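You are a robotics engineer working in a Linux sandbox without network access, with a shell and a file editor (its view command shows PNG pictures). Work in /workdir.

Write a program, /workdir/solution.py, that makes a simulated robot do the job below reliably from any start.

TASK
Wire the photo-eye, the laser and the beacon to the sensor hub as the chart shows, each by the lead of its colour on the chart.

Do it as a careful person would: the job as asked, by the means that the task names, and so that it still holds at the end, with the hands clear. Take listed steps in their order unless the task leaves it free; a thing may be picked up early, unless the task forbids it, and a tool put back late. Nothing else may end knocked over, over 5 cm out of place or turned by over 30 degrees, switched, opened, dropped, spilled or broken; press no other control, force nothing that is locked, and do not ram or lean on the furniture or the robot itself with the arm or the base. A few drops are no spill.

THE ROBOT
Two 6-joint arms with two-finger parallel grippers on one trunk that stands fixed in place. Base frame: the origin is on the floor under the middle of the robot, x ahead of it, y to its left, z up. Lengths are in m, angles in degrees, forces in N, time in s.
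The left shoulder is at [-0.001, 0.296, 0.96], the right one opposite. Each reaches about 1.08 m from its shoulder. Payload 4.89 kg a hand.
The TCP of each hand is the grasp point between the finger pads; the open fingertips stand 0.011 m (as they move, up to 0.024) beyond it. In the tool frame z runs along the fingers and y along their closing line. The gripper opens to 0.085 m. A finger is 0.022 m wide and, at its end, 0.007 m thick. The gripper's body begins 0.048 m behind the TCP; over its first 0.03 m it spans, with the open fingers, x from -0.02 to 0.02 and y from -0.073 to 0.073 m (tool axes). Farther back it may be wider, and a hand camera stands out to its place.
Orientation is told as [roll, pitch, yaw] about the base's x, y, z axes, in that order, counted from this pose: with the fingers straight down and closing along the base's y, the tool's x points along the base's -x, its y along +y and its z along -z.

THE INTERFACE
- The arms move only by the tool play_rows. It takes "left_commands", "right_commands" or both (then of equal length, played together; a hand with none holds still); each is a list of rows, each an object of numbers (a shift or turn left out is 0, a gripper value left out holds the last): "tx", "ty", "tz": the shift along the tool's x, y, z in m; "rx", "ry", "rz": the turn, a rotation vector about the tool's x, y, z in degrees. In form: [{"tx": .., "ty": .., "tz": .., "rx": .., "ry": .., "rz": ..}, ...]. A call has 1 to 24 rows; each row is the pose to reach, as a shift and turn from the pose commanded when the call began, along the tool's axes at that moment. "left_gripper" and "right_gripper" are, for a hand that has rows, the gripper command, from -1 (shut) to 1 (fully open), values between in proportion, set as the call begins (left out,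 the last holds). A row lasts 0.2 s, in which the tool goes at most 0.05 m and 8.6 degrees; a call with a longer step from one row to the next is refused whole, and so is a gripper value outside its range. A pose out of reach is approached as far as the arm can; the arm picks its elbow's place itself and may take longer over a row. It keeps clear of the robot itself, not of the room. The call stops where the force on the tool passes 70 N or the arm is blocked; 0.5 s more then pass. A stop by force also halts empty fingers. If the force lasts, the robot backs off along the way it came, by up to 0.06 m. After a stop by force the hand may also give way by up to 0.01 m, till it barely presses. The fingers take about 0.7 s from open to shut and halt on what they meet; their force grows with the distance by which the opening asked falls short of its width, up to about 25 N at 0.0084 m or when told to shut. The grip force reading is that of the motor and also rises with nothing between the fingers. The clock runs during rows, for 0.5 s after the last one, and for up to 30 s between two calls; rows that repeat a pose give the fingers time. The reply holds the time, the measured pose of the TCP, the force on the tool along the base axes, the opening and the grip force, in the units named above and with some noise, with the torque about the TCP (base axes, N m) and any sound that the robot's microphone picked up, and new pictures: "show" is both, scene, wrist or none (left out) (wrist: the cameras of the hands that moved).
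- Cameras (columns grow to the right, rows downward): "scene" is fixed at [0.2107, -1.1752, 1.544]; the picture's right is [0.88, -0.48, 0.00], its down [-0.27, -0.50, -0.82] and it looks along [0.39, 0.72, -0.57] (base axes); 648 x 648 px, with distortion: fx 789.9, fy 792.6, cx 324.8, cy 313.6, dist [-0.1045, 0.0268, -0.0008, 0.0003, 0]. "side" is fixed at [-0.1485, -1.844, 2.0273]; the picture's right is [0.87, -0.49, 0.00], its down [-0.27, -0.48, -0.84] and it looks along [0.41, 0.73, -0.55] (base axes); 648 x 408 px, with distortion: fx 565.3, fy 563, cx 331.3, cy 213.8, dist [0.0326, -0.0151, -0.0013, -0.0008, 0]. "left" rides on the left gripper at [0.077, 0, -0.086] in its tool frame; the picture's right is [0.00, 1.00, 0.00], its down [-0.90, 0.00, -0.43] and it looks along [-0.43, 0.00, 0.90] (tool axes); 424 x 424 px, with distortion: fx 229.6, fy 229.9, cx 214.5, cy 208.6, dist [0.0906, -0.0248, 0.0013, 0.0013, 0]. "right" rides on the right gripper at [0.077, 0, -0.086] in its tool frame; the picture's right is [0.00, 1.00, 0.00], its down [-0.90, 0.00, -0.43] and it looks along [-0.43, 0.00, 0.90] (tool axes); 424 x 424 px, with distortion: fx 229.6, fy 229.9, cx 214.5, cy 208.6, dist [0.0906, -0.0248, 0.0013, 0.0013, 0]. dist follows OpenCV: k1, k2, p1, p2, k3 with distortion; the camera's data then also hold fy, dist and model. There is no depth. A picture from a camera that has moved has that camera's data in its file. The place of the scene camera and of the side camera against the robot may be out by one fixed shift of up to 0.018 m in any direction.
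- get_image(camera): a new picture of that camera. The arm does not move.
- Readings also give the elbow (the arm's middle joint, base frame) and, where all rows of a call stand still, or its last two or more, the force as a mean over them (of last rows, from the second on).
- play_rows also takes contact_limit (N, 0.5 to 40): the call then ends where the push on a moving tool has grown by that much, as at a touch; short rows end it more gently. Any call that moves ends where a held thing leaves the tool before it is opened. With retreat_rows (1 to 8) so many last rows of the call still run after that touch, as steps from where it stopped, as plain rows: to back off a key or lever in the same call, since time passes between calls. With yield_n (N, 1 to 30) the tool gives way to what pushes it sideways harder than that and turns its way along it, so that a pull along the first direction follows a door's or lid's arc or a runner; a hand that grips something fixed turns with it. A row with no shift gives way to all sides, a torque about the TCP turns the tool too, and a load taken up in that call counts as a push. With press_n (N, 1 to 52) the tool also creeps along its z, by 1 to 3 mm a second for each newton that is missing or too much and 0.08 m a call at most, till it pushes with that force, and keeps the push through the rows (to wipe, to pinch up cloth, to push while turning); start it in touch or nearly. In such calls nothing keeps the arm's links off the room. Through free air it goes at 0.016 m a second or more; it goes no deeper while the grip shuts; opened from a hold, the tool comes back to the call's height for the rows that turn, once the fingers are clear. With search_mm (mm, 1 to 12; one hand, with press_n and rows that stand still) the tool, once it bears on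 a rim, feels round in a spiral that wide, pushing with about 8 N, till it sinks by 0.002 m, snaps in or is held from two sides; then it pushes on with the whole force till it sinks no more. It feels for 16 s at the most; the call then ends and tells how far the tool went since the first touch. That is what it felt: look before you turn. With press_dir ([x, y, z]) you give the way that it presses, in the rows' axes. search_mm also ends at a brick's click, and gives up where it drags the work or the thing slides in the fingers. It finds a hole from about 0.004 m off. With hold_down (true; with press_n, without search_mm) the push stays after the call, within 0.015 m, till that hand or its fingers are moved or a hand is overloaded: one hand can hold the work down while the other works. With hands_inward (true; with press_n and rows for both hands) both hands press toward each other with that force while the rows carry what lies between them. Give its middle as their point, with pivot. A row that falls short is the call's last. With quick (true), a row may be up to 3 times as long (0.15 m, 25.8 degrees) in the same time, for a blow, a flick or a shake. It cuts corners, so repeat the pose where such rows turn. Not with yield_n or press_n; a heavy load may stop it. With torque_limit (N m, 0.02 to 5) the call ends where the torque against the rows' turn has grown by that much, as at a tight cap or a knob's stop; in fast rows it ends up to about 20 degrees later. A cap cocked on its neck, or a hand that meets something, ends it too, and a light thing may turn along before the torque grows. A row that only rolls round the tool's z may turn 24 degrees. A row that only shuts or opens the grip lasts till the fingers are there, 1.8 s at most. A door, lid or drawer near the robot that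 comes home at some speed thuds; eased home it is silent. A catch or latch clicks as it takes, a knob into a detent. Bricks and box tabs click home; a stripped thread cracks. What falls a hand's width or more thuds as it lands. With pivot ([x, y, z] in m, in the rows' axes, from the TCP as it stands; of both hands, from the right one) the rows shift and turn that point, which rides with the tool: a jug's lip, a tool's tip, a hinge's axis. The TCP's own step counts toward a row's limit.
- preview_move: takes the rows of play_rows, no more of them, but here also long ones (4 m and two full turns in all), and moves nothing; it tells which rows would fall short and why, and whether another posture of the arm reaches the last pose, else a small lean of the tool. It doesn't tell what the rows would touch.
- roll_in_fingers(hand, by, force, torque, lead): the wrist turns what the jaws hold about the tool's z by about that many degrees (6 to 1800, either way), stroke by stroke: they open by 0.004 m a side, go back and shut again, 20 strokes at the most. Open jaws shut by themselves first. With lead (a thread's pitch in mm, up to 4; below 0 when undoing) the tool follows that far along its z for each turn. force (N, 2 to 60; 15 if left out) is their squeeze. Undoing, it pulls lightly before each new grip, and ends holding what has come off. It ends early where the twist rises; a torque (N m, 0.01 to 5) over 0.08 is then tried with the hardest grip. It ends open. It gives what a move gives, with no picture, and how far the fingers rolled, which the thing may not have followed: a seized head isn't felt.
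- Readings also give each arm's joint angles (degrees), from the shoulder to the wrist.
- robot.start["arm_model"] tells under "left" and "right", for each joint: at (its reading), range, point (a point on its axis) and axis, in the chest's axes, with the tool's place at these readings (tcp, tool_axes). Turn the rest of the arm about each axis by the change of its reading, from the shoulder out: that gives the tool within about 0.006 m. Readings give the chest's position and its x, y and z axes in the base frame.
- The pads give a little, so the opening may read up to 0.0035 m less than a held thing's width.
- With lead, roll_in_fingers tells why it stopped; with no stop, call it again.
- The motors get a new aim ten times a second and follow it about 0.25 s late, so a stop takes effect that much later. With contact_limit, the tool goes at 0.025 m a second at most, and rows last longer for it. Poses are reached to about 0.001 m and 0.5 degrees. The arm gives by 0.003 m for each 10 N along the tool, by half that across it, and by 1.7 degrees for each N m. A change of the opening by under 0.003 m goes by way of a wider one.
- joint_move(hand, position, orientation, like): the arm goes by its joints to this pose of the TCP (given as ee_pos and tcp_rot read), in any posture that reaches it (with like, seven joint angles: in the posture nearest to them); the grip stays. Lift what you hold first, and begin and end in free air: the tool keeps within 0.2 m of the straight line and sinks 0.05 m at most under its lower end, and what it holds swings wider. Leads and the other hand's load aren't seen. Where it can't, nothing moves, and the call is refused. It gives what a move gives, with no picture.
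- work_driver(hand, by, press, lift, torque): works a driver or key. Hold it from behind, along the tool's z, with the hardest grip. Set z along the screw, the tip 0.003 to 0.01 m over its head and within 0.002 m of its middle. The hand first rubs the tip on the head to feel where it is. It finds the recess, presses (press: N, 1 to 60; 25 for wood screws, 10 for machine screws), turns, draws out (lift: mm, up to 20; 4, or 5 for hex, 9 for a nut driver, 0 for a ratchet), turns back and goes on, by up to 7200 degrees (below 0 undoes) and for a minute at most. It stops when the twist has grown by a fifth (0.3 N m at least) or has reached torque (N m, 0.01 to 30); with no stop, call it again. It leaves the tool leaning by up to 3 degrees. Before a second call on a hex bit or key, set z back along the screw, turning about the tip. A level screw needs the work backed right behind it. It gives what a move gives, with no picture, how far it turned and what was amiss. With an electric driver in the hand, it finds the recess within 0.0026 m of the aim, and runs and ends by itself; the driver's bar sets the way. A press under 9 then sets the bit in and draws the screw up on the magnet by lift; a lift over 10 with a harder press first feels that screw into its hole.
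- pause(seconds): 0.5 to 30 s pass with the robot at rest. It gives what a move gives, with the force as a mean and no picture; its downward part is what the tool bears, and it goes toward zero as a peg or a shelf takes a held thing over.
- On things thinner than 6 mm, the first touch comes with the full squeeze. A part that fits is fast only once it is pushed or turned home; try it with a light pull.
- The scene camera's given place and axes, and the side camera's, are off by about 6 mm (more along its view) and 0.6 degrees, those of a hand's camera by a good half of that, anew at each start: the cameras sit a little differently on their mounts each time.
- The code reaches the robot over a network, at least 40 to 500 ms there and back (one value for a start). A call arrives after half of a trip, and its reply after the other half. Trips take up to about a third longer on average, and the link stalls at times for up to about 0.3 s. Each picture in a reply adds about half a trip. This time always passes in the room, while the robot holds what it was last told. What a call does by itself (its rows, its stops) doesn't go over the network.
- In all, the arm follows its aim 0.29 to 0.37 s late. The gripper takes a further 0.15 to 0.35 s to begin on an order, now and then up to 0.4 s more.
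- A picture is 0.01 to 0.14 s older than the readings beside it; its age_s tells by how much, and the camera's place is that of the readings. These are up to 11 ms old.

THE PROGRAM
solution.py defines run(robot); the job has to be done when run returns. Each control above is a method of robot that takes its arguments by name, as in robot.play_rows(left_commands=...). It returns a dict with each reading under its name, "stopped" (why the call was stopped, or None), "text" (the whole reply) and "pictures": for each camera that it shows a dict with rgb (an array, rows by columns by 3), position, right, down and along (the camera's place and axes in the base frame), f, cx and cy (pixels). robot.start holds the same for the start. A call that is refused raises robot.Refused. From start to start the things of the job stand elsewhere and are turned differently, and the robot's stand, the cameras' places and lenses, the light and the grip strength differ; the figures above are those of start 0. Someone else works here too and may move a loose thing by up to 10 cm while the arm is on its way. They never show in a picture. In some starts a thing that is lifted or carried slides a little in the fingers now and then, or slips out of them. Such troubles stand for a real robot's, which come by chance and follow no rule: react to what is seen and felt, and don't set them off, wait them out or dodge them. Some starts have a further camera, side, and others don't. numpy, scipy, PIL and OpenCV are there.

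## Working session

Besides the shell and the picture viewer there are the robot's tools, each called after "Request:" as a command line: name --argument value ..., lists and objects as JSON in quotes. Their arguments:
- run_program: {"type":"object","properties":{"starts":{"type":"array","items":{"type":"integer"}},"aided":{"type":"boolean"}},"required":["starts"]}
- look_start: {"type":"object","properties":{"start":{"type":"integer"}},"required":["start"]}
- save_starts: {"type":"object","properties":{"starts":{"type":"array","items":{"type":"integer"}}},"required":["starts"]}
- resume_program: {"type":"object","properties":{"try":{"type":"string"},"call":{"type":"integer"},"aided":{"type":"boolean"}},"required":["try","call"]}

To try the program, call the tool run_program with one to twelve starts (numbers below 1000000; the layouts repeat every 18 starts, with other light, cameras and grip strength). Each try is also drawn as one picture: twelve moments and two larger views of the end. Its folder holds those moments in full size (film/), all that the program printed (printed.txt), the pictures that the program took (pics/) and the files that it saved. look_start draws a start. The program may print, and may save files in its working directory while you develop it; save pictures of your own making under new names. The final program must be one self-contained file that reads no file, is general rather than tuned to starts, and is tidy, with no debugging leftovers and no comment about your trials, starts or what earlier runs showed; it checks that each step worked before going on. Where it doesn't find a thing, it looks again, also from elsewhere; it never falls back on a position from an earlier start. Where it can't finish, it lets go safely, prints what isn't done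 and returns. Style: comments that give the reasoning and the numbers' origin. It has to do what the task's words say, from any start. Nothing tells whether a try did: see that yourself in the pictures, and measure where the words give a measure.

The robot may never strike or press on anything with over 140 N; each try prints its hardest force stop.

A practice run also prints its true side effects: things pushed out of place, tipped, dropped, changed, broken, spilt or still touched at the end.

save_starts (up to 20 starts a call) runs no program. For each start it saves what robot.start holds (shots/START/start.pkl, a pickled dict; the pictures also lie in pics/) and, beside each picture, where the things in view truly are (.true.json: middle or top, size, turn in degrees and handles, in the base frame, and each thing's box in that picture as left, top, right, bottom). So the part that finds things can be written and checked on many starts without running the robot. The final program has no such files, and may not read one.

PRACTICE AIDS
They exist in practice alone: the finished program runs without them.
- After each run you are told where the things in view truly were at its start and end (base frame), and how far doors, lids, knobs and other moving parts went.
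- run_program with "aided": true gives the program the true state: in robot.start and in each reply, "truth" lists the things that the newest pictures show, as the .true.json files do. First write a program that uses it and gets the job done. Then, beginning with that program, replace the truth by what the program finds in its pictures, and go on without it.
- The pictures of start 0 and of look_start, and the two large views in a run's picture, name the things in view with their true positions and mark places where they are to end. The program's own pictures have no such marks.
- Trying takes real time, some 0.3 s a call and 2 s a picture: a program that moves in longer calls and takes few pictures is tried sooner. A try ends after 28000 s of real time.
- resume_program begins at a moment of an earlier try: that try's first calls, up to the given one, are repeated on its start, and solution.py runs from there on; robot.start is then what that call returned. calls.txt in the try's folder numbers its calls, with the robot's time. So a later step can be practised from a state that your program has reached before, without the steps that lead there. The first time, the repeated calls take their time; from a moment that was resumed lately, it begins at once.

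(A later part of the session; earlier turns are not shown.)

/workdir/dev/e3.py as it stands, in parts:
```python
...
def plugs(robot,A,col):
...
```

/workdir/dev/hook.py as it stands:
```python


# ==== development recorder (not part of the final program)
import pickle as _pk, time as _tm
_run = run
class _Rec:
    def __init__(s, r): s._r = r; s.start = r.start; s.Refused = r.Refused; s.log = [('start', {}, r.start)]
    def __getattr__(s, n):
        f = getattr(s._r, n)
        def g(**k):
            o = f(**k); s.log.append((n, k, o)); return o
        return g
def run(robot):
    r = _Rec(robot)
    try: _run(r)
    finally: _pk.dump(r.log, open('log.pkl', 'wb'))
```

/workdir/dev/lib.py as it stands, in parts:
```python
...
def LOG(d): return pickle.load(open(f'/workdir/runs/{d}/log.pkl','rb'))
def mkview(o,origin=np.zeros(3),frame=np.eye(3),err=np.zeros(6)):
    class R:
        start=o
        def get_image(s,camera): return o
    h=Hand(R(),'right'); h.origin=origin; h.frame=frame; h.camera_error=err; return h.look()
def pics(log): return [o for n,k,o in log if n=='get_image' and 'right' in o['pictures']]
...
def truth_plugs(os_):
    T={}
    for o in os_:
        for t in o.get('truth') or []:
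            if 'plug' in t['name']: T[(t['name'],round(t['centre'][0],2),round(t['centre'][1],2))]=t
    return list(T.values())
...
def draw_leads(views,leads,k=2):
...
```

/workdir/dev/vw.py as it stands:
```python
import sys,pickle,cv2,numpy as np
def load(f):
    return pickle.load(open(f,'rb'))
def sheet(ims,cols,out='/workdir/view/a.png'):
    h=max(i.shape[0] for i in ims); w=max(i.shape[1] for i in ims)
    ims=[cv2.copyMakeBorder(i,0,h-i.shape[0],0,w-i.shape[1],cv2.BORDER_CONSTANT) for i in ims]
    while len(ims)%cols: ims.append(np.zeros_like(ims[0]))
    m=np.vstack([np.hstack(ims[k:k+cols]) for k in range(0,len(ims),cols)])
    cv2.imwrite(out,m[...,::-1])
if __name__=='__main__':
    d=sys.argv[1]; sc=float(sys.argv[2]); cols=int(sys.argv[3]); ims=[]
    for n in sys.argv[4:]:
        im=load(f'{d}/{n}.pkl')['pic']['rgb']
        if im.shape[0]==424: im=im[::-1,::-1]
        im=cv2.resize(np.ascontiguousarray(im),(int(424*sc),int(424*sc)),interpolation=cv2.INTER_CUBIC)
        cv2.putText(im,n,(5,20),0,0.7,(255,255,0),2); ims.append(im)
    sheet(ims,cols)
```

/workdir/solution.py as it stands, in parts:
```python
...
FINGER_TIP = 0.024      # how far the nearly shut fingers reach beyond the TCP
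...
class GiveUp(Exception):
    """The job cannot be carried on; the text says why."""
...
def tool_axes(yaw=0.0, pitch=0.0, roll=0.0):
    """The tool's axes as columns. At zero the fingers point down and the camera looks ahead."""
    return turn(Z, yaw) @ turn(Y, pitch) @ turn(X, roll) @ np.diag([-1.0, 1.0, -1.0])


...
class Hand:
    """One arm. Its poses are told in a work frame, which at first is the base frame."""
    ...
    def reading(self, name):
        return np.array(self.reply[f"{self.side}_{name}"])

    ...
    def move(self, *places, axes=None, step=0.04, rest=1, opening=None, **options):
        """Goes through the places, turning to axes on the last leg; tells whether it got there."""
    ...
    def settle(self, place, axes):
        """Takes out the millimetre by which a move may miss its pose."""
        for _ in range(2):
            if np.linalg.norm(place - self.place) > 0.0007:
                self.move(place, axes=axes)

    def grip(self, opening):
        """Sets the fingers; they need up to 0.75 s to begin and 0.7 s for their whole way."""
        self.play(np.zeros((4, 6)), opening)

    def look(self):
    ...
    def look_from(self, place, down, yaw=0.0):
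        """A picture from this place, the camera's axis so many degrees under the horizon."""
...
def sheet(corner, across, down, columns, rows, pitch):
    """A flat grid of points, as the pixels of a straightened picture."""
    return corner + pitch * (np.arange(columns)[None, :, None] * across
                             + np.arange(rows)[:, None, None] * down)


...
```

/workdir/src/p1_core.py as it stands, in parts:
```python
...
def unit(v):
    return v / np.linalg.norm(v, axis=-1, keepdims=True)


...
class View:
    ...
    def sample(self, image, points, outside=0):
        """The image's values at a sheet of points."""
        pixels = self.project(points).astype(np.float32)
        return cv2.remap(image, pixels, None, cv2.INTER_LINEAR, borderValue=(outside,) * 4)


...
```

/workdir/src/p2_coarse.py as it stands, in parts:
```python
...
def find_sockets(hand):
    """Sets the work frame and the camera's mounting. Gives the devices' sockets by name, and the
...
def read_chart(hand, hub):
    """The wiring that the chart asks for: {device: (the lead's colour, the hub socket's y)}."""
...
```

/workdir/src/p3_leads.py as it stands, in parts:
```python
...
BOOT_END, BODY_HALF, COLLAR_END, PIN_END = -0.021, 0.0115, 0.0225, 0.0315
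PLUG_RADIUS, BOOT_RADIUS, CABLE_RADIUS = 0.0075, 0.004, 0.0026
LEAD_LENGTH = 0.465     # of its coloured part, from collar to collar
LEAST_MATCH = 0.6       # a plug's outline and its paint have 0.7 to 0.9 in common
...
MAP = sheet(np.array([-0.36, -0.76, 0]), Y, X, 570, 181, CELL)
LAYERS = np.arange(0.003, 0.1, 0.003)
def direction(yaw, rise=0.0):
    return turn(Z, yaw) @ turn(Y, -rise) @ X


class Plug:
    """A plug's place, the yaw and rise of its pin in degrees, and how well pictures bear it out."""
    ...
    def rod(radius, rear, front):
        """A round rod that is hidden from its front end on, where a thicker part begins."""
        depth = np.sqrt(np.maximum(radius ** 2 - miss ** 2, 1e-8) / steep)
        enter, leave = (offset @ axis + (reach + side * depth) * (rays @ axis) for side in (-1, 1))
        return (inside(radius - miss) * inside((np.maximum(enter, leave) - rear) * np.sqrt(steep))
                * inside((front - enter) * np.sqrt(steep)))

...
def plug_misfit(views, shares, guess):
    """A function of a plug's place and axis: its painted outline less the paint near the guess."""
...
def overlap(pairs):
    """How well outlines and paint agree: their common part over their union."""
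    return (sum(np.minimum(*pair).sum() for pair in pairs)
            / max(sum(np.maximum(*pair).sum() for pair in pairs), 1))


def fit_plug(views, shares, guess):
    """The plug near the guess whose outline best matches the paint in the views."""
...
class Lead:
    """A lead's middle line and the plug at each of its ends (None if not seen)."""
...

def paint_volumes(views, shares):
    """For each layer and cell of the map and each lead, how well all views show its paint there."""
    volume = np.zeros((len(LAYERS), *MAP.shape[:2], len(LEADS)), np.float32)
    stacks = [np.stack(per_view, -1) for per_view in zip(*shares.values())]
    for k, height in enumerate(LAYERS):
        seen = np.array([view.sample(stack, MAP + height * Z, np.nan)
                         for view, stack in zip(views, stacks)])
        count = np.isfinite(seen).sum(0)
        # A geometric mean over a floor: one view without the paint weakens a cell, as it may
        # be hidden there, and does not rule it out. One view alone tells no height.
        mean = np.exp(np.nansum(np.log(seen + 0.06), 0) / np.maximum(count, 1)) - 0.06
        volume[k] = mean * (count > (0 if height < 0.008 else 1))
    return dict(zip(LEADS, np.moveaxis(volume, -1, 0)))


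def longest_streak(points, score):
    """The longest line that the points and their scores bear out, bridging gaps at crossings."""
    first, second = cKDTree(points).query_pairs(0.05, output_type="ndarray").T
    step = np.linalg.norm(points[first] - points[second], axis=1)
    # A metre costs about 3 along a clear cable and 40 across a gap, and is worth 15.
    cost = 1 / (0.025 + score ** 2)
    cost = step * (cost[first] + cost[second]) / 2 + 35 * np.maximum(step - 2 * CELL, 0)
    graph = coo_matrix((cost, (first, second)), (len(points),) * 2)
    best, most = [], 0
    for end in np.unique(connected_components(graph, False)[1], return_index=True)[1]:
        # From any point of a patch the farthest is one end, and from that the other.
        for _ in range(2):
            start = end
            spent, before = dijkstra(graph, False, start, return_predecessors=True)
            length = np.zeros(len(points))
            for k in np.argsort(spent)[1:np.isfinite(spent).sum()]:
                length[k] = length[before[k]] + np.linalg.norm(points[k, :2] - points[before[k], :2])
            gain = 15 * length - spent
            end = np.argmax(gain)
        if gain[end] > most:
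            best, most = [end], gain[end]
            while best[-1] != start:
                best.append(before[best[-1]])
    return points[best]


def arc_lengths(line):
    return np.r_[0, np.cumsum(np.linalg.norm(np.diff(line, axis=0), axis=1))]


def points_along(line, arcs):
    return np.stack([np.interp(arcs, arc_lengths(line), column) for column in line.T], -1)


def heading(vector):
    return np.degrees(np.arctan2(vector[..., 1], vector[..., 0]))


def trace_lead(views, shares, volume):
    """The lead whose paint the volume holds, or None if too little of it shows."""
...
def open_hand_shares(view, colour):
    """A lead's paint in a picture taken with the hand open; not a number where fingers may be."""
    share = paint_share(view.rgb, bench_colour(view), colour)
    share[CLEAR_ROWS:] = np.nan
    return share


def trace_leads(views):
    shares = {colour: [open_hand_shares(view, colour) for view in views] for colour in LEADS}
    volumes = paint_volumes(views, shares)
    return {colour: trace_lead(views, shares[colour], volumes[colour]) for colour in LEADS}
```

View /workdir/view/a.png

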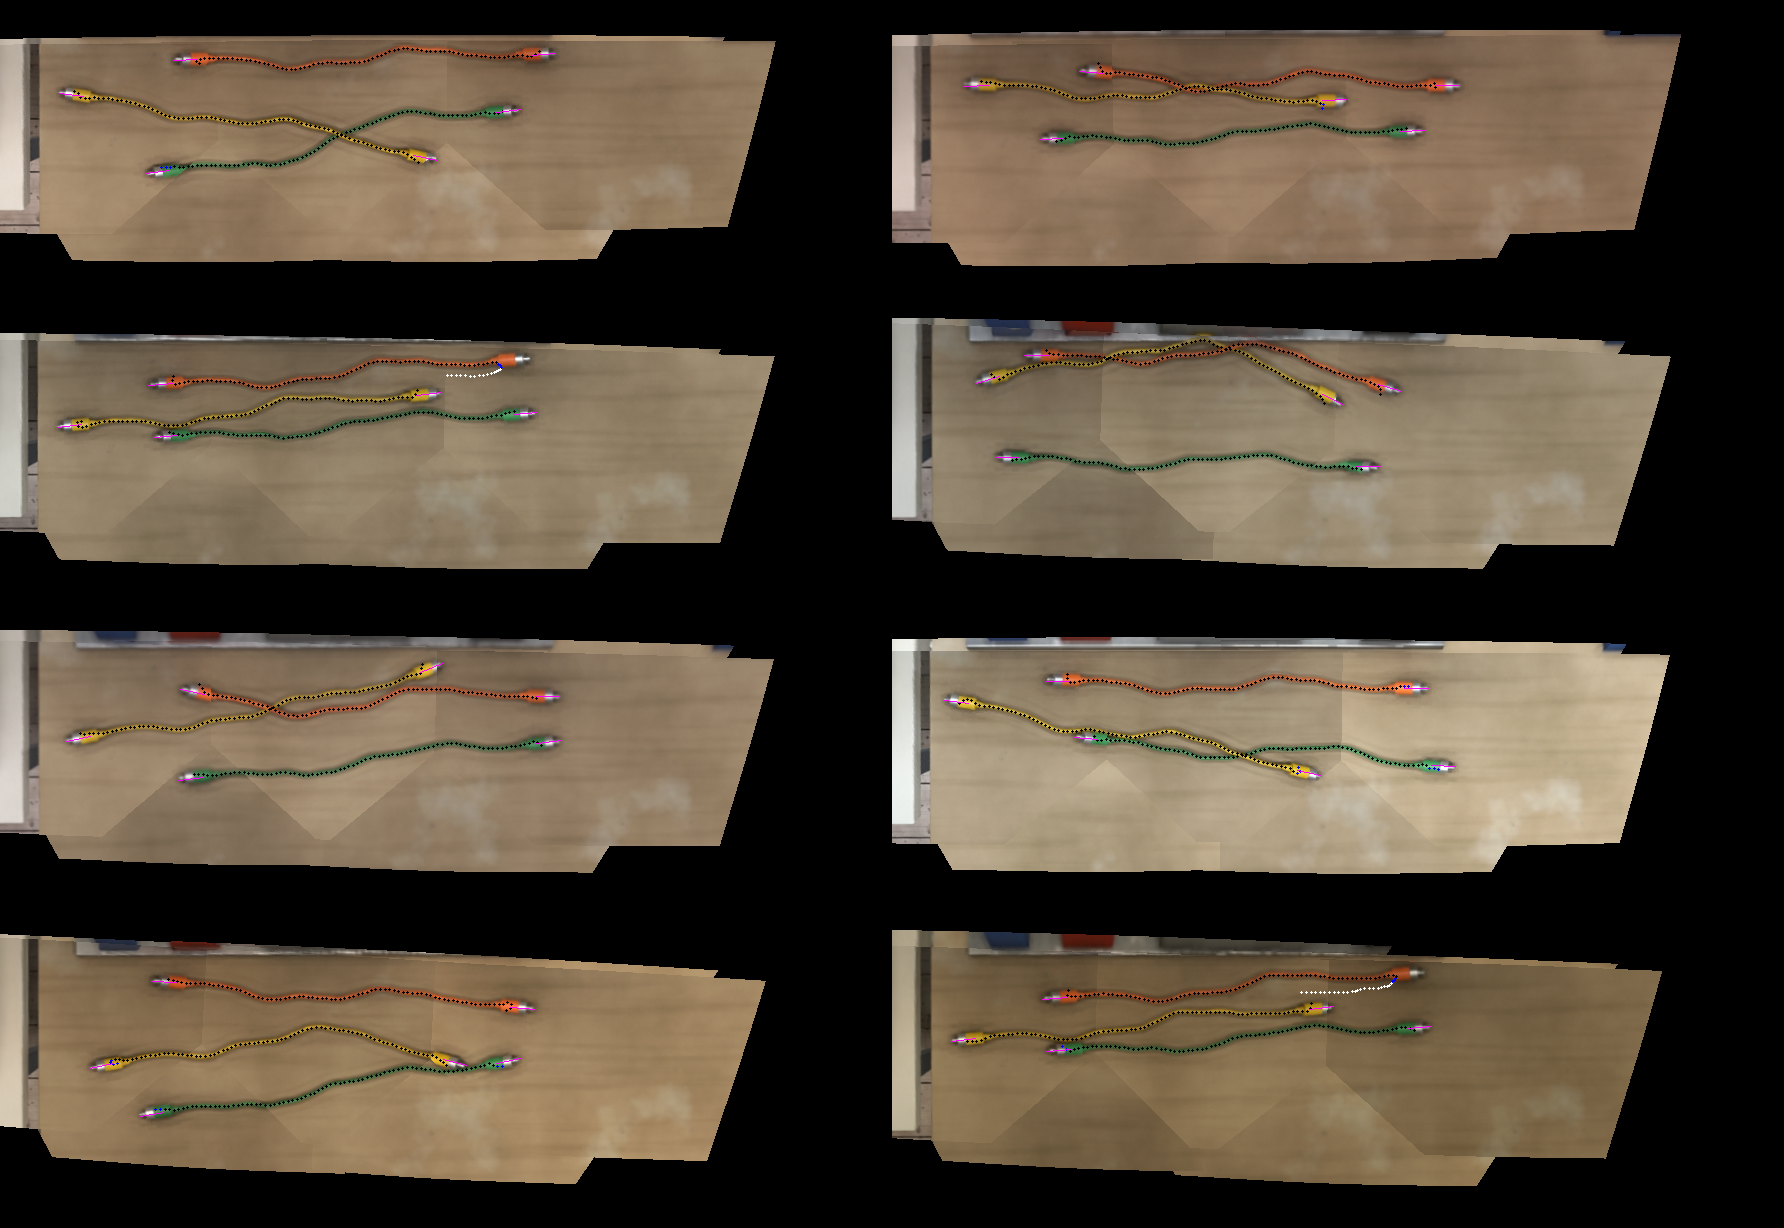

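```bash
cd /workdir && python - <<'EOF'
s=open('src/p3_leads.py').read()
a=s.index('def paint_volumes'); b=s.index('def longest_streak')
new='''def paint_volumes(views, shares):
    """For each lead, and each layer and cell of the map, how well all views show its paint there."""
    volume = np.zeros((len(LAYERS), *MAP.shape[:2], len(LEADS)), np.float32)
    stacks = [np.stack(per_view, -1) for per_view in zip(*shares.values())]
    back = np.float32([view.place[0] for view in views])[:, None, None]
    for k, height in enumerate(LAYERS):
        seen = np.array([view.sample(stack, MAP + height * Z, np.nan)
                         for view, stack in zip(views, stacks)])
        sees = np.isfinite(seen[..., 0])
        # A geometric mean over a floor: one view without the paint weakens a cell, as it may
        # be hidden there, and does not rule it out.
        mean = np.exp(np.nansum(np.log(seen + 0.06), 0) / np.maximum(sees.sum(0), 1)[..., None]) - 0.06
        # Only views from nearer and farther tell the height of a cable that runs along the rail.
        baseline = np.where(sees, back, -9).max(0) - np.where(sees, back, 9).min(0)
        volume[k] = mean * (baseline >= (0 if height < PLUG_RADIUS else 0.1))[..., None]
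    return dict(zip(LEADS, np.moveaxis(volume, -1, 0)))


'''
s=s[:a]+new+s[b:]
s=s[:s.index('def trace_leads')]
s=s.rstrip()+'''


class Survey:
    """What a set of pictures shows of the leads."""

    def __init__(self, views):
        self.views = views
        self.shares = {colour: [open_hand_shares(view, colour) for view in views] for colour in LEADS}
        volumes = paint_volumes(views, self.shares)
        self.leads = {colour: trace_lead(views, self.shares[colour], volumes[colour]) for colour in LEADS}

    def plug_in(self, colour, y):
        """The plug of this colour whose pin is in the socket at y, or None."""
        home = Plug(np.array([HOME_X, y, SOCKET_HEIGHT]), 0)
        if overlap(plug_misfit(self.views, self.shares[colour], home)(home.place, X)) < 0.2:
            return None
        plug = fit_plug(self.views, self.shares[colour], home)
        off = abs(plug.place - home.place)
        in_line = off[0] < PIN_END - COLLAR_END and off[1:].max() < 0.005 and plug.axis[0] > 0.95
        return plug if in_line and plug.match > LEAST_MATCH else None

    def balls(self, but):
        """All leads but the one of this colour."""
        return np.vstack([np.zeros((0, 4))] + [lead.balls() for colour, lead in self.leads.items()
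                                               if lead and colour != but])


'''
s=s.replace("LEAD_LENGTH = 0.465 ","HOME_X = -0.0215        # of a plug that is pushed home; its collar sinks 1 mm into the ring\nLEAD_LENGTH = 0.465 ")
open('src/p3_leads.py','w').write(s)
EOF
cat > src/p4_plan.py <<'EOF'
# ---------------------------------------------------------------- room for the gripper

# The upright gripper as boxes that reach upward without end, measured in pictures of it: height
# over the fingertips, half length, half width, and the part of the opening that adds to the width.
GRIPPER = ((0.000, 0.011, 0.008, 0.5), (0.012, 0.011, 0.011, 0.5), (0.024, 0.012, 0.014, 0.5),
           (0.042, 0.014, 0.032, 0.5), (0.056, 0.020, 0.050, 0.5), (0.090, 0.100, 0.030, 0),
           (0.100, 0.043, 0.043, 0))
PLUG_OPENING, CABLE_OPENING = 0.027, 0.016      # 5 to 6 mm of air on each side
HALF_WIDTHS = {"photo-eye": 0.025, "laser": 0.033, "beacon": 0.034}
DEVICE_TOP, PLATE_TOP = 0.081, 0.008
FRONT_X = -0.09         # from here outward the gripper is clear of the devices at any yaw
FREE_BENCH = np.array([[-0.30, -0.68], [0.0, 0.31]])    # corners, 3 cm inside the bench's edges


def fixture_balls(own, hub):
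    """Balls along the upper edges of the devices and of their plate; 3 mm allow for errors."""
    def rim(right, left, front, top):
        corners = np.array([[0.06, right, top], [front, right, top], [front, left, top], [0.06, left, top]])
        return points_along(corners, np.arange(0, arc_lengths(corners)[-1], 0.005))

    row = [y for y, _ in hub]
    rims = [rim(y - HALF_WIDTHS[name], y + HALF_WIDTHS[name], 0, DEVICE_TOP) for name, y in own.items()]
    rims += [rim(min(row) - 0.028, max(row) + 0.028, 0, DEVICE_TOP),
             rim(own["beacon"] - 0.019, own["beacon"] + 0.019, 0.013, 0.125),
             rim(min(own.values()) - 0.055, max(own.values()) + 0.05, -0.005, PLATE_TOP - 0.003)]
    points = np.vstack(rims)
    return np.c_[points, np.full(len(points), 0.003)]


def clearance(tips, yaws, opening, balls):
    """For each place of the fingertips and yaw, the room between the gripper and the balls."""
    offset = np.float32(balls[:, :3]) - np.float32(np.reshape(tips, (-1, 1, 3)))
    cos, sin = (np.float32(part(np.radians(yaws))).reshape(-1, 1) for part in (np.cos, np.sin))
    along = abs(offset[..., 0] * cos + offset[..., 1] * sin)
    across = abs(offset[..., 1] * cos - offset[..., 0] * sin)
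    squares = np.min([np.maximum(low - offset[..., 2], 0) ** 2 + np.maximum(along - length, 0) ** 2
                      + np.maximum(across - width - part * opening, 0) ** 2
                      for low, length, width, part in GRIPPER], axis=0)
    return np.min(np.sqrt(squares) - balls[:, 3], axis=1, initial=1)


def turns_well(yaw, side):
    """Whether a plug at this yaw reaches its socket (side: 1 the left one, -1 the right one) with
    no loop in its cable, and within the range of the wrist."""
    return abs(side * yaw - 45) < 90


def ready(lead, side, obstacles):
    """Whether the lead's first plug lies flat, well turned, and with room for the fingers."""
    plug = lead.plugs[0]
    if not plug or plug.place[2] > 0.012 or abs(plug.rise) > 14 or not turns_well(plug.yaw, side):
        return False
    obstacles = np.vstack([obstacles, np.c_[lead.line, np.full(len(lead.line), CABLE_RADIUS)][lead.arc > 0.1]])
    return clearance(plug.place * [1, 1, 0], plug.yaw, PLUG_OPENING, obstacles)[0] > 0.002


def trail(lead, arc, route, spin):
    """Where the first plug goes when the lead, held at this arc, is drawn along each route.

    Each link follows the one before it, and bends no more than the cable's stiffness lets it:
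    a piece of 0.1 m moves almost as a rod. Gives the links' ends, from the hand to the plug.
    """
    count = max(round(arc / 0.02), 1)
    link = arc / count
    start = points_along(lead.line, np.linspace(arc, 0, count + 1))[:, :2] @ [1, 1j]
    nodes = np.tile(start[:, None], route.shape[1])
    for place, turned in zip(route, spin):
        nodes[0], way = place, np.angle(start[1] - start[0]) + np.radians(turned)
        for k in range(1, count + 1):
            bend = 50 * link * (arc - k * link + link) * (k > 1)
            way = way + np.clip(np.angle((nodes[k] - nodes[k - 1]) * np.exp(-1j * way)), -bend, bend)
            nodes[k] = nodes[k - 1] + link * np.exp(1j * way)
    return nodes


def plan_shift(lead, side, anchor, fixtures, others, tried):
    """How to lay the lead's first plug free: where to take the cable, and where to draw it.

    anchor is the place of the other plug if that is in its socket; tried are the grasps that were
    made in vain. Gives the grasp's place and yaw, and the goal's place and yaw; None if the
    fingers fit nowhere. The goal's height is that of the fingertips on their way.
    """
    goals = (np.arange(-0.26, -0.11, 0.035)[:, None] + 1j * np.arange(-0.63, 0.28, 0.035)).ravel()
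    flat = others[:, :2] @ [1, 1j]
    best, least = None, np.inf
    # The fingers keep 0.05 m from the lead's ends, and 0.12 m from one that is plugged in.
    for arc in np.arange(0.05, lead.arc[-1] - (0.05 if anchor is None else 0.12), 0.008):
        ahead, place, behind = points_along(lead.line, arc + np.array([-0.012, 0, 0.012]))
        # The piece in the hand ends along the rail, the plug to its socket's side. Of the two
        # ways to hold it, one keeps the yaw within 90 degrees throughout.
        spin = (side * 90 - heading(ahead - behind) + 180) % 360 - 180
        end_yaw = np.copysign(90, spin)
        tips = place - min(place[2], 0.01) * Z
        hard, soft = (clearance(tips, end_yaw - spin, CABLE_OPENING, balls)[0] for balls in (fixtures, others))
        if hard < 0.001 or abs(ahead[2] - behind[2]) > 0.012:
            continue
        # Costs are in metres of way; each millimetre that the fingers lack counts as 0.1 m.
        cost = (100 * (0.004 - min(hard, soft, 0.004)) + arc + 8 * place[2]
                + 0.5 * sum(np.linalg.norm(place - other) < 0.02 for other in tried))
        if cost > least:
            continue
        start, via = complex(*place[:2]), complex(min(place[0], FRONT_X), place[1])
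        parts = np.linspace(0, 1, 25)[1:, None]
        route = np.vstack([start + (via - start) * parts[3::4] + 0 * goals, via + (goals - via) * parts])
        nodes = trail(lead, arc, route, np.r_[np.zeros(6), spin * parts[:, 0]])
        nodes = np.stack([nodes.real, nodes.imag, 0 * nodes.real], -1)
        axis = unit(nodes[-1] - nodes[-2])
        room = clearance(nodes[-1] - BODY_HALF * axis, heading(axis), PLUG_OPENING, np.vstack([fixtures, others]))
        # The hand passes 0.012 m over whatever lies within 0.03 m of its way.
        passed = abs(route[6:, :, None] - flat).min(0) < 0.03
        height = np.max(passed * (others[:, 2] + others[:, 3]), axis=1, initial=place[2]) + 0.012
        outside = np.maximum(FREE_BENCH[0] - nodes[..., :2], nodes[..., :2] - FREE_BENCH[1]).max((0, 2))
        # The farther the plug trails behind the hand, the more room its forecast needs.
        costs = (cost + abs(goals - via) + 40 * np.maximum(0.02 + 0.05 * arc - room, 0) + 8 * height
                 + 40 * np.maximum(outside, 0) + ~turns_well(heading(axis), side))
        if anchor is not None:
            costs[abs(goals - complex(*anchor[:2])) > 0.85 * (lead.arc[-1] - arc) - 0.02] = np.inf
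        k = np.argmin(costs)
        if costs[k] < least:
            best, least = (place, end_yaw - spin, np.array([goals[k].real, goals[k].imag, height[k]]), end_yaw), costs[k]
    return best


EOF
cat > dev/t4.py <<'EOF'
from lib import *
import time
CAL=pickle.load(open('/workdir/dev/cal007.pkl','rb')); ims=[]
own={'photo-eye':0.245,'laser':0.145,'beacon':-0.245}; hub=[(y,0) for y in (0.0275,-0.0175,-0.0625,-0.1075)]
FX=fixture_balls(own,hub)
def px(p): return tuple(int(round(v)) for v in ((0.40-p[1])/0.0013,(0.04-p[0])/0.0013))
for s,(o0,fr,err,ys) in CAL.items():
    P=pics(LOG(f'007_start{s}'))[-5:]; t0=time.time()
    views=[mkview(o,o0,fr,err) for o in P]; S=Survey(views); T=truth_plugs(P)
    print(s,round(time.time()-t0,1)); im=draw_leads(views,S.leads)
    for c,l in S.leads.items():
        if l.line[0,1]<l.line[-1,1]: l=Lead(l.line[::-1],l.plugs[::-1])
        r=ready(l,1,np.vstack([FX,S.balls(c)])); t0=time.time(); pl=None if r else plan_shift(l,1,None,FX,S.balls(c),[])
        print('   ',c,round(l.arc[-1],3),l.whole,r,pl and [np.round(v,3).tolist() for v in pl],round(time.time()-t0,1))
        if pl: cv2.arrowedLine(im,px(pl[0]),px(pl[2]),{'yellow':(255,255,0),'green':(0,255,0),'orange':(255,0,0)}[c],2,tipLength=0.05)
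    ims.append(im)
vsheet(ims,2)
EOF
cd dev && python t4.py
```

```text
0 2.8
    yellow 0.47 True True None 0.0
    green 0.464 True True None 0.0
    orange 0.463 True False [[-0.037, 0.086, 0.003], 84.943, [-0.225, 0.07, 0.018], 90.0] 0.0
2 2.4
    yellow 0.464 True True None 0.0
    green 0.464 True True None 0.0
    orange 0.464 True False [[-0.056, 0.09, 0.003], 82.381, [-0.19, 0.105, 0.018], 90.0] 0.0
7 2.7
    yellow 0.468 True True None 0.0
    green 0.46 True False [[-0.126, 0.092, 0.003], 86.495, [-0.19, 0.105, 0.018], 90.0] 0.5
    orange 0.454 True False [[-0.06, 0.08, 0.003], 77.067, [-0.19, 0.035, 0.018], 90.0] 0.1
9 2.8
    yellow 0.468 True False None 0.0
    green 0.462 True True None 0.0
    orange 0.464 True False [[-0.032, 0.091, 0.003], 77.817, [-0.12, 0.07, 0.015], 90.0] 0.1
12 2.7
    yellow 0.468 True True None 0.0
    green 0.464 True True None 0.0
    orange 0.46 True False [[-0.069, 0.098, 0.004], 80.523, [-0.225, 0.07, 0.018], 90.0] 0.1
16 2.7
    yellow 0.476 True True None 0.0
    green 0.462 True False [[-0.144, 0.005, 0.003], 76.6, [-0.225, 0.0, 0.018], 90.0] 0.6
    orange 0.466 True False [[-0.063, 0.045, 0.003], -89.098, [-0.225, 0.07, 0.018], -90.0] 0.1
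107 2.2
    yellow 0.474 True True None 0.0
    green 0.464 True True None 0.0
    orange 0.468 True False [[-0.056, -0.157, 0.003], 77.122, [-0.26, -0.63, 0.028], 90.0] 0.3
115 2.4
    yellow 0.462 True True None 0.0
    green 0.47 True False [[-0.125, 0.092, 0.003], 84.714, [-0.19, 0.105, 0.018], 90.0] 0.7
    orange 0.462 True False [[-0.057, 0.09, 0.003], 81.055, [-0.19, 0.105, 0.018], 90.0] 0.1
```

View /workdir/view/a.png

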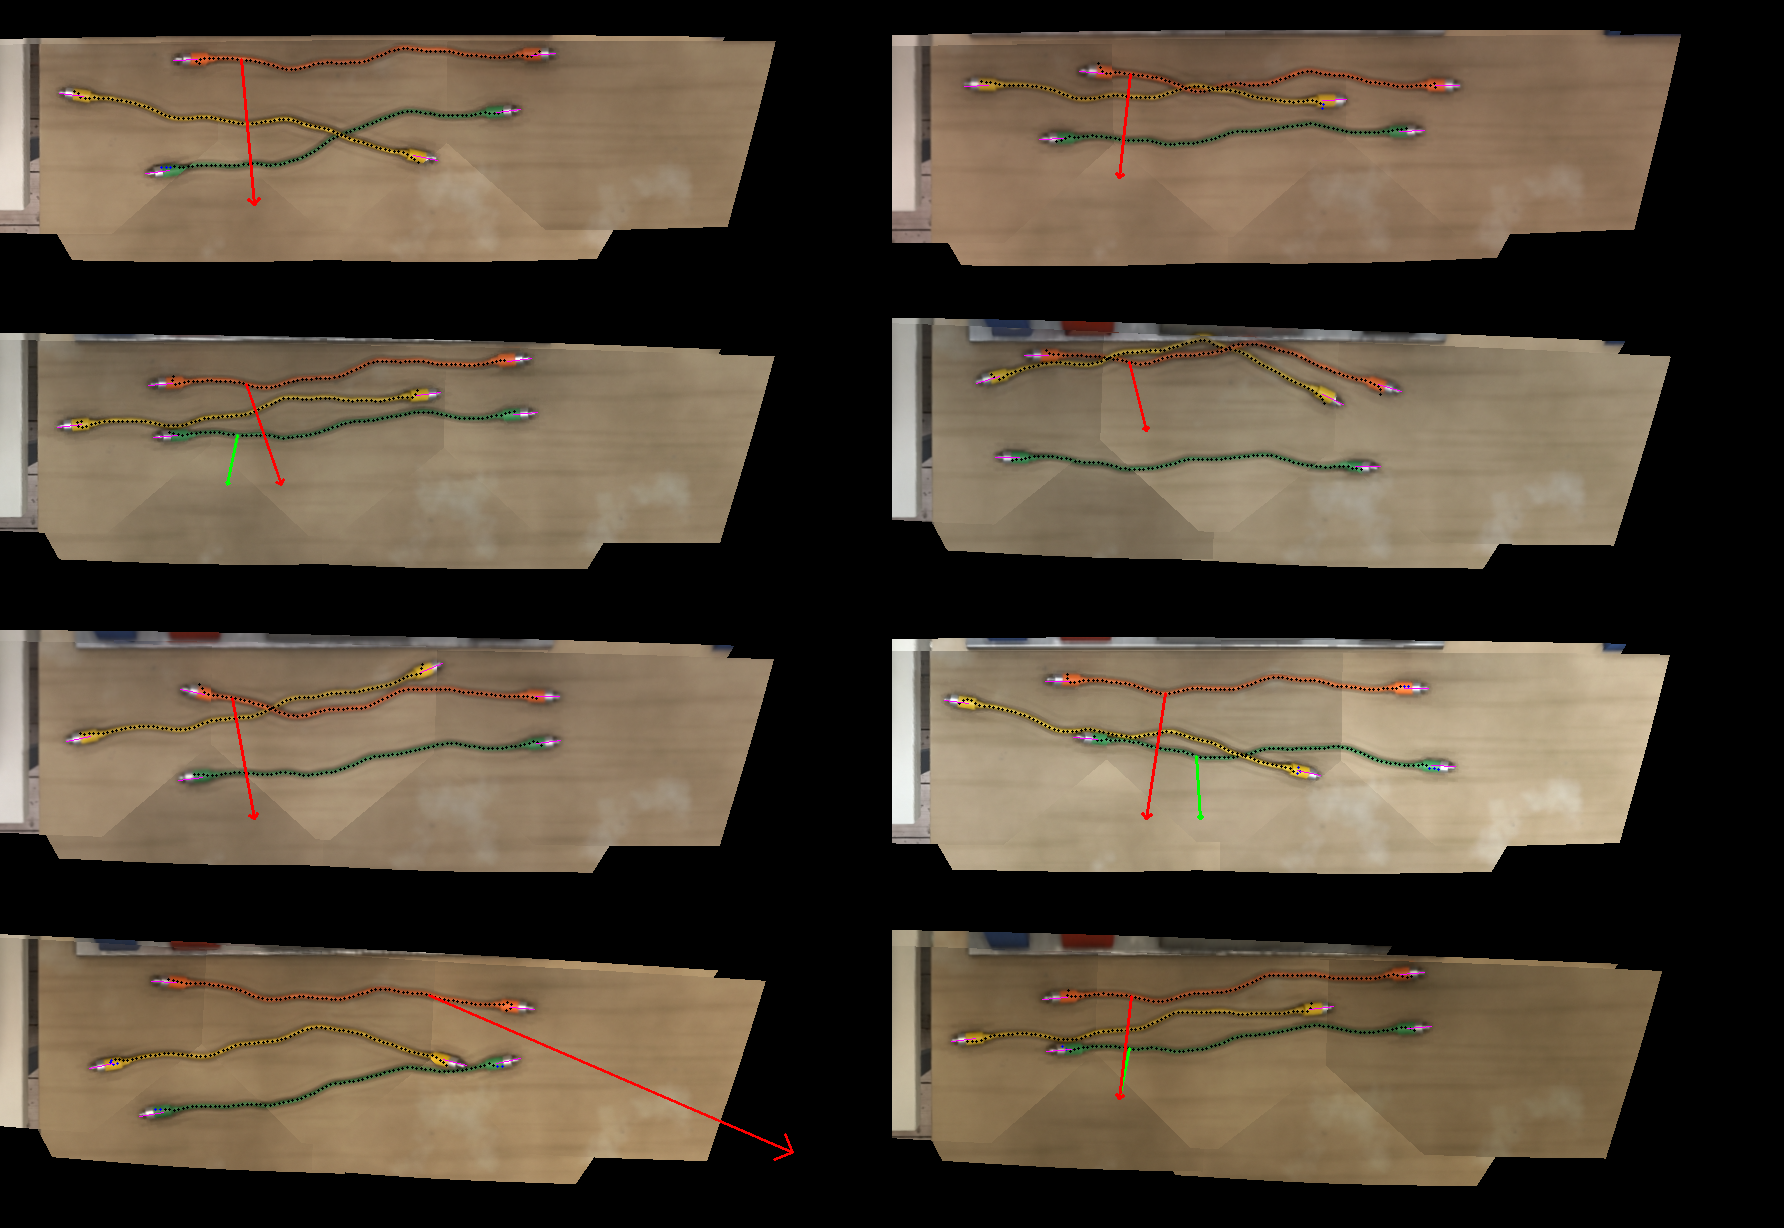

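```bash
cd /workdir && python - <<'EOF'
s=open('src/p4_plan.py').read()
a=s.index('def trail(')
s=s[:a]+'''def trail(line, arc, route, spin):
    """Where the line's beginning goes when it is held at this arc and drawn along each route.

    Each link follows the one before it, and bends no more than the cable's stiffness lets it:
    a piece of 0.1 m moves almost as a rod. Gives the links' ends, from the hand outward.
    """
    count = max(round(arc / 0.02), 1)
    link = arc / count
    start = points_along(line, np.linspace(arc, 0, count + 1))[:, :2] @ [1, 1j]
    nodes = np.tile(start[:, None], route.shape[1])
    for place, turned in zip(route, spin):
        nodes[0], way = place, np.angle(start[1] - start[0]) + np.radians(turned)
        for k in range(1, count + 1):
            bend = 50 * link * (arc - (k - 1) * link) * (k > 1)
            way = way + np.clip(np.angle((nodes[k] - nodes[k - 1]) * np.exp(-1j * way)), -bend, bend)
            nodes[k] = nodes[k - 1] + link * np.exp(1j * way)
    return np.stack([nodes.real, nodes.imag, 0 * nodes.real], -1)


def grasps(lead, anchored):
    """The places where a lead can be held, as (arc, place, way to the first plug, opening)."""
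    length = lead.arc[-1]
    for plug, arc, sign in zip(lead.plugs, (BODY_HALF, length - BODY_HALF), (1, -1)):
        if plug and plug.place[2] < SOCKET_HEIGHT - 0.01:
            yield arc, plug.place, sign * plug.axis, PLUG_OPENING
    # On the cable the fingers keep off the boots, and 0.12 m off a plug that is in its socket.
    for arc in np.arange(0.05, length - (0.12 if anchored else 0.05), 0.008):
        ahead, place, behind = points_along(lead.line, arc + np.array([-0.012, 0, 0.012]))
        yield arc, place, unit(ahead - behind), CABLE_OPENING


def plan_shift(lead, side, anchored, fixtures, others, tried):
    """How to lay the lead's first plug free: where to take the lead, and where to draw it.

    anchored tells that its other plug is in its socket; tried are earlier grasps, which did not
    help. Gives (place, yaw, opening) of the grasp and (place, yaw) of the goal, whose height is
    that of the fingertips on their way; None if the fingers fit nowhere.
    """
    goals = (np.arange(-0.26, -0.11, 0.035)[:, None] + 1j * np.arange(-0.63, 0.28, 0.035)).ravel()
    parts = np.linspace(0, 1, 25)[1:]
    best, least = None, np.inf
    for arc, place, way, opening in grasps(lead, anchored):
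        # The piece in the hand ends along the rail, the plug to its socket's side. Of the two
        # ways to hold it, one keeps the yaw within 90 degrees throughout.
        spin = (side * 90 - heading(way) + 180) % 360 - 180
        end_yaw = np.copysign(90, spin)
        hard, soft = (clearance(tips_for(place), end_yaw - spin, opening, balls)[0] for balls in (fixtures, others))
        # Costs are in metres of way; each millimetre that the fingers lack counts as 0.1 m.
        cost = (100 * (0.004 - min(hard, soft, 0.004)) + arc + 8 * place[2]
                + 0.5 * sum(np.linalg.norm(place - other) < 0.03 for other in tried))
        if hard < 0.001 or abs(way[2]) > 0.5 or cost > least:
            continue
        start, via = complex(*place[:2]), complex(min(place[0], FRONT_X), place[1])
        route = np.vstack([start + np.outer(parts[3::4], via - start + 0 * goals),
                           via + np.outer(parts, goals - via)])
        spins, rest = np.r_[np.zeros(6), spin * parts], lead.arc[-1] - arc
        nodes = trail(lead.line, arc, route, spins)
        axis = unit(nodes[-1] - nodes[-2])
        room = clearance(nodes[-1] - BODY_HALF * axis, heading(axis), PLUG_OPENING, np.vstack([fixtures, others]))
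        # The farther the plug trails behind the hand, the more room its forecast needs.
        cost = cost + 40 * np.maximum(0.02 + 0.05 * arc - room, 0) + ~turns_well(heading(axis), side)
        # The hand passes 0.012 m over whatever lies within 0.03 m of its way.
        passed = abs(route[6:, :, None] - others[:, :2] @ [1, 1j]).min(0) < 0.03
        height = np.max(passed * (others[:, 2] + others[:, 3]), axis=1, initial=place[2]) + 0.012
        cost += abs(goals - via) + 8 * height
        if anchored:
            # The cable stays slack between the hand and the socket.
            cost[abs(goals - complex(*lead.line[-1, :2])) > 0.85 * rest - 0.02] = np.inf
        else:
            nodes = np.vstack([nodes, trail(lead.line[::-1], rest, route, spins)])
        outside = np.maximum(FREE_BENCH[0] - nodes[..., :2], nodes[..., :2] - FREE_BENCH[1])
        cost += 20 * outside.max((0, 2), initial=0)
        k = np.argmin(cost)
        if cost[k] < least:
            goal = np.array([goals[k].real, goals[k].imag, height[k]])
            best, least = ((place, end_yaw - spin, opening), (goal, end_yaw)), cost[k]
    return best


'''
s=s.replace('''def turns_well(''','''def tips_for(place):
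    """Where the fingertips go to take something at this place: 0.01 m under it, or to the bench."""
    return place - min(place[2], 0.01) * Z


def turns_well(''')
s=s.replace("clearance(plug.place * [1, 1, 0], plug.yaw","clearance(tips_for(plug.place), plug.yaw")
s=s.replace("[0.0, 0.31]])","[0.0, 0.32]])")
open('src/p4_plan.py','w').write(s)
EOF
cat > src/p5_work.py <<'EOF'
# ---------------------------------------------------------------- handling
# Heights are those of the TCP. The fingertips pass 0.11 m over the bench when empty, and 0.08 m
# over it with a plug: the wired leads stand about 0.05 m high.

TRAVEL, CARRY = 0.11 + FINGER_TIP, 0.08 + FINGER_TIP
BEFORE_SOCKET = -0.043      # a held plug's x with its pin 0.01 m off the face


def at_height(place, height):
    return np.r_[place[:2], height]


def look_over(hand, enough):
    """Surveys the bench from viewpoints that are by turns near the rail and far from it, and adds
    more of them until enough(survey) holds or none are left."""
    rounds = ((0, (0.27, 0.12, -0.03, -0.18, -0.33)), (1, (-0.48, -0.6)), (1, (0.3, 0.15, 0, -0.15, -0.3)))
    views = []
    for far_first, ys in rounds:
        stops = [((-0.33, y, 0.34), 45) if (k + far_first) % 2 else ((-0.15, y, 0.34), 66)
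                 for k, y in enumerate(ys)]
        if abs(hand.place[1] - ys[-1]) < abs(hand.place[1] - ys[0]):
            stops.reverse()
        views += [hand.look_from(*stop) for stop in stops]
        survey = Survey(views)
        if enough(survey):
            break
    return survey


def hover(hand, place, yaw, opening):
    """A picture from over a grasp; the camera then lies in the upright plane through the lead."""
    if not hand.move(at_height(place, TRAVEL), axes=tool_axes(yaw), opening=opening, rest=2):
        raise GiveUp("the arm was stopped on its way to a lead: " + hand.reply["stopped"])
    return hand.look()


def let_go(hand, opening):
    hand.grip(opening)
    hand.move(at_height(hand.place, TRAVEL), step=0.02, rest=0)


def take(hand, place, yaw, opening):
    """Comes down on what lies at the place and shuts on it. If that fails it goes up again."""
    axes, tips = tool_axes(yaw), tips_for(place)
    hand.move(at_height(place, TRAVEL), axes=axes, rest=0)
    if hand.move(tips + (FINGER_TIP + 0.012) * Z, axes=axes, step=0.02, contact_limit=6):
        # The bench is felt for, as a cable is only 5 mm thick; then the fingers come off it again.
        hand.move(tips + (FINGER_TIP - 0.004) * Z, axes=axes, step=0.002, rest=0, contact_limit=5)
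        if hand.place[2] - FINGER_TIP < tips[2] + 0.002:
            hand.move(hand.place + 0.001 * Z, opening=0, rest=4)
            # The pads give a little: a plug reads 0.0147 m, and a cable 0.0045 m.
            if abs(hand.opening - (0.0147 if opening == PLUG_OPENING else 0.0045)) < 0.003:
                return True
    print(f"The grasp failed, with the fingers {hand.opening:.4f} m open at {hand.place.round(3)}.")
    let_go(hand, opening)
    return False


def set_down(hand, place, yaw, opening):
    """Lowers what the hand holds to the bench at this place and leaves it there."""
    hand.move(at_height(place, FINGER_TIP + 0.003), axes=tool_axes(yaw), step=0.01, contact_limit=5)
    let_go(hand, opening)


def shift(hand, colour, grasp, goal):
    """Takes the lead as planned and draws it over the bench, first straight away from the rail."""
    (place, yaw, opening), (target, end_yaw) = grasp, goal
    across, along = direction(yaw + 90), direction(yaw)
    view = hover(hand, place, yaw, opening)
    strip = sheet(place - 0.015 * across - 0.006 * along, across, along, 61, 25, 0.0005)
    profile = np.nan_to_num(view.sample(open_hand_shares(view, colour), strip)).mean(0)
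    aside = 0.0005 * (np.flatnonzero(profile >= profile.max() / 2).mean() - 30)
    if profile.max() < 0.3 or abs(aside) > 0.004:
        print(f"The {colour} lead is not where it was seen.")
        return
    if not take(hand, place + aside * across, yaw, opening):
        return
    low = hand.place + 0.012 * Z
    out = np.r_[min(low[0], FRONT_X), low[1:]]
    height = target[2] + FINGER_TIP
    # A lead slides with under 2 N; 7 N tells that it is caught, before a plug is pulled out at 8.5.
    if not hand.move(low, out, at_height(out, height), at_height(target, height),
                     axes=tool_axes(end_yaw), step=0.02, contact_limit=7):
        print(f"Drawing the {colour} lead ended early: {hand.reply['stopped']}")
    set_down(hand, hand.place, hand.yaw, opening)


def push_home(hand):
    """Pushes the held plug straight in, and tells whether it went home."""
    # The pin slides in with 9 N. The fingers' edges stay 3 mm off the face.
    hand.move(np.r_[-0.014, hand.place[1:]], axes=tool_axes(), step=0.0015, rest=0, contact_limit=16)
    print("   push", hand.place.round(4), hand.reply.get("heard"), hand.reading("wrist_force"))
    return "snap" in str(hand.reply.get("heard")) or abs(hand.place[0] - HOME_X) < 0.002


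def plug_in(hand, colour, plug, y):
    """Takes a plug that lies on the bench to the socket at y."""
    view = hover(hand, plug.place, plug.yaw, PLUG_OPENING)
    lying = Plug(at_height(plug.place, PLUG_RADIUS), plug.yaw)
    seen = fit_plug([view], [open_hand_shares(view, colour)], lying)
    print("   hover", (seen.place - plug.place).round(4), round(seen.yaw - plug.yaw), round(seen.rise), round(seen.match, 2))
    # One picture tells the height poorly, so the plug is put on the bench along its line of sight.
    sight = seen.place - view.place
    place = view.place + sight * (PLUG_RADIUS - view.place[2]) / sight[2]
    if seen.match < LEAST_MATCH or np.linalg.norm(place - lying.place) > 0.005 or seen.axis @ lying.axis < 0.97:
        print(f"The {colour} plug is not where it was seen.")
        return
    if not take(hand, place, seen.yaw, PLUG_OPENING):
        return
    hand.look()
    # The plug was taken on the bench, so it rises to the socket just as far as the hand does.
    before = np.array([BEFORE_SOCKET, y, hand.place[2] + SOCKET_HEIGHT - PLUG_RADIUS])
    up = at_height(place, CARRY)
    out, front = np.r_[min(up[0], FRONT_X), up[1:]], np.array([FRONT_X, y, CARRY])
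    if (hand.move(up, out, front, axes=tool_axes(), step=0.025, rest=0)
            and hand.move(at_height(before, CARRY), axes=tool_axes(), step=0.025, rest=0)
            and hand.move(before, axes=tool_axes(), step=0.02, rest=2, contact_limit=6)):
        hand.settle(before, tool_axes())
        hand.look()
        if push_home(hand):
            let_go(hand, PLUG_OPENING)
            return
        hand.move(before, step=0.005)
    print(f"The {colour} plug did not go in: {hand.reply['stopped']}", hand.opening)
    if hand.opening < 0.01:
        let_go(hand, PLUG_OPENING)
        return
    hand.move(at_height(hand.place, CARRY), front, rest=0)
    hand.move(out, axes=tool_axes(seen.yaw), step=0.025, rest=0)
    hand.move(up, step=0.025, rest=0)
    set_down(hand, place, seen.yaw, PLUG_OPENING)


# ---------------------------------------------------------------- the job

def wire(hand, undone):
    """Wires the devices in their order. undone keeps the names of those not yet seen wired."""
    own, hub = find_sockets(hand)
    wiring = {device: (colour, sorted((own[device], y), reverse=True))
              for device, (colour, y) in read_chart(hand, hub).items()}
    print(wiring)
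    fixtures, tried = fixture_balls(own, hub), []
    # The job takes seven or eight handlings when nothing goes wrong.
    for _ in range(40):
        survey = look_over(hand, lambda survey: all(lead and lead.whole for lead in survey.leads.values()))
        plugged = {device: [survey.plug_in(colour, y) for y in ys] for device, (colour, ys) in wiring.items()}
        home = {device: [bool(plug) and plug.place[0] > HOME_X - 0.003 for plug in pair]
                for device, pair in plugged.items()}
        print(round(hand.reply["time"]), len(survey.views), {c[0]: l and (round(l.arc[-1], 3), l.whole) for c, l in survey.leads.items()},
              [(round(p.place[0] * 1000, 1), round(p.match, 2)) for pair in plugged.values() for p in pair if p])
        undone[:] = [device for device in wiring if not all(home[device])]
        if not undone:
            return
        device = undone[0]
        (colour, ys), end = wiring[device], home[device].index(False)
        side, lead, loose = (1, -1)[end], survey.leads[colour], plugged[device][end]
        if loose:
            print(f"Pushing the {colour} plug home.")
            place = np.array([loose.place[0], ys[end], SOCKET_HEIGHT])
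            hover(hand, place, 0, PLUG_OPENING)
            if take(hand, place + 0.007 * Z, 0, PLUG_OPENING):
                push_home(hand)
                let_go(hand, PLUG_OPENING)
            continue
        if not lead:
            raise GiveUp(f"the {colour} lead was not found")
        # The left plug goes to the left socket, so that the lead hangs in an open bow.
        other = plugged[device][1 - end]
        ends = lead.line[[0, -1]]
        first = np.argmax(np.linalg.norm(ends - other.place, axis=1) if other else ends[:, 1])
        if first:
            lead = Lead(lead.line[::-1], lead.plugs[::-1])
        if ready(lead, side, np.vstack([fixtures, survey.balls(but=colour)])):
            print(f"Plugging the {colour} lead in at y = {ys[end]:.3f}.", lead.plugs[0].place.round(3), round(lead.plugs[0].yaw))
            plug_in(hand, colour, lead.plugs[0], ys[end])
            continue
        plan = plan_shift(lead, side, bool(other), fixtures, survey.balls(but=colour), tried)
        if not plan:
            raise GiveUp(f"the fingers have no room at the {colour} lead")
        print(f"Drawing the {colour} lead clear.", plan[0][0].round(3), round(plan[0][1]), plan[0][2], plan[1][0].round(3))
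        tried.append(plan[0][0])
        shift(hand, colour, *plan)
    raise GiveUp("too many attempts failed")


def run(robot):
    hand, undone = Hand(robot, "right"), list(DEVICES)
    try:
        # The right arm reaches everything; the left one waits before its own shoulder.
        Hand(robot, "left").move(np.array([0.42, 0.33, 1.08]), rest=0)
        wire(hand, undone)
        print("All three devices are wired.")
    except (GiveUp, robot.Refused) as reason:
        print(f"Not wired: {', '.join(undone)}; {reason}.")
EOF
sed -i 's/pl=None if r else plan_shift(l,1,None,FX,S.balls(c),\[\])/pl=None if r else plan_shift(l,1,False,FX,S.balls(c),[]); pl=pl and (pl[0][0],pl[0][1],pl[1][0],pl[1][1])/' dev/t4.py
cd dev && python t4.py | grep False; cd .. && cat > build.sh <<'EOF'
#!/bin/sh
cd /workdir
python - "$@" <<'PY'
import glob,sys
t='\n\n\n'.join(open(f).read().strip('\n') for f in sorted(glob.glob('src/p*.py')))+'\n'
if 'final' not in sys.argv: t+=open('dev/hook.py').read()
open('solution.py','w').write(t); compile(t,'solution.py','exec')
PY
EOF
chmod +x build.sh && ./build.sh && wc solution.py
```

```text
    orange 0.463 True False [[-0.037, 0.086, 0.003], 84.943, [-0.155, 0.245, 0.018], 90.0] 0.1
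    orange 0.464 True False [[-0.056, 0.09, 0.003], 82.381, [-0.19, 0.105, 0.018], 90.0] 0.1
    green 0.46 True False [[-0.126, 0.092, 0.003], 86.495, [-0.19, 0.105, 0.018], 90.0] 0.9
    orange 0.454 True False [[-0.06, 0.08, 0.003], 77.067, [-0.19, 0.14, 0.018], 90.0] 0.3
    yellow 0.468 True False [[-0.073, -0.158, 0.006], 65.048, [-0.26, -0.595, 0.018], 90.0] 0.0
    orange 0.464 True False [[-0.032, 0.091, 0.003], 77.817, [-0.26, 0.175, 0.018], 90.0] 0.1
    orange 0.46 True False [[-0.069, 0.098, 0.004], 80.523, [-0.225, 0.07, 0.018], 90.0] 0.1
    green 0.462 True False [[-0.144, 0.005, 0.003], 76.6, [-0.225, 0.0, 0.018], 90.0] 0.8
    orange 0.466 True False [[-0.063, 0.045, 0.003], -89.098, [-0.225, 0.105, 0.018], -90.0] 0.2
    orange 0.468 True False [[-0.06, -0.173, 0.003], 77.723, [-0.155, -0.525, 0.015], 90.0] 0.3
    green 0.47 True False [[-0.125, 0.092, 0.003], 84.714, [-0.19, 0.105, 0.018], 90.0] 0.9
    orange 0.462 True False [[-0.057, 0.09, 0.003], 81.055, [-0.19, 0.105, 0.018], 90.0] 0.2
 1024  6733 51885 solution.py
```

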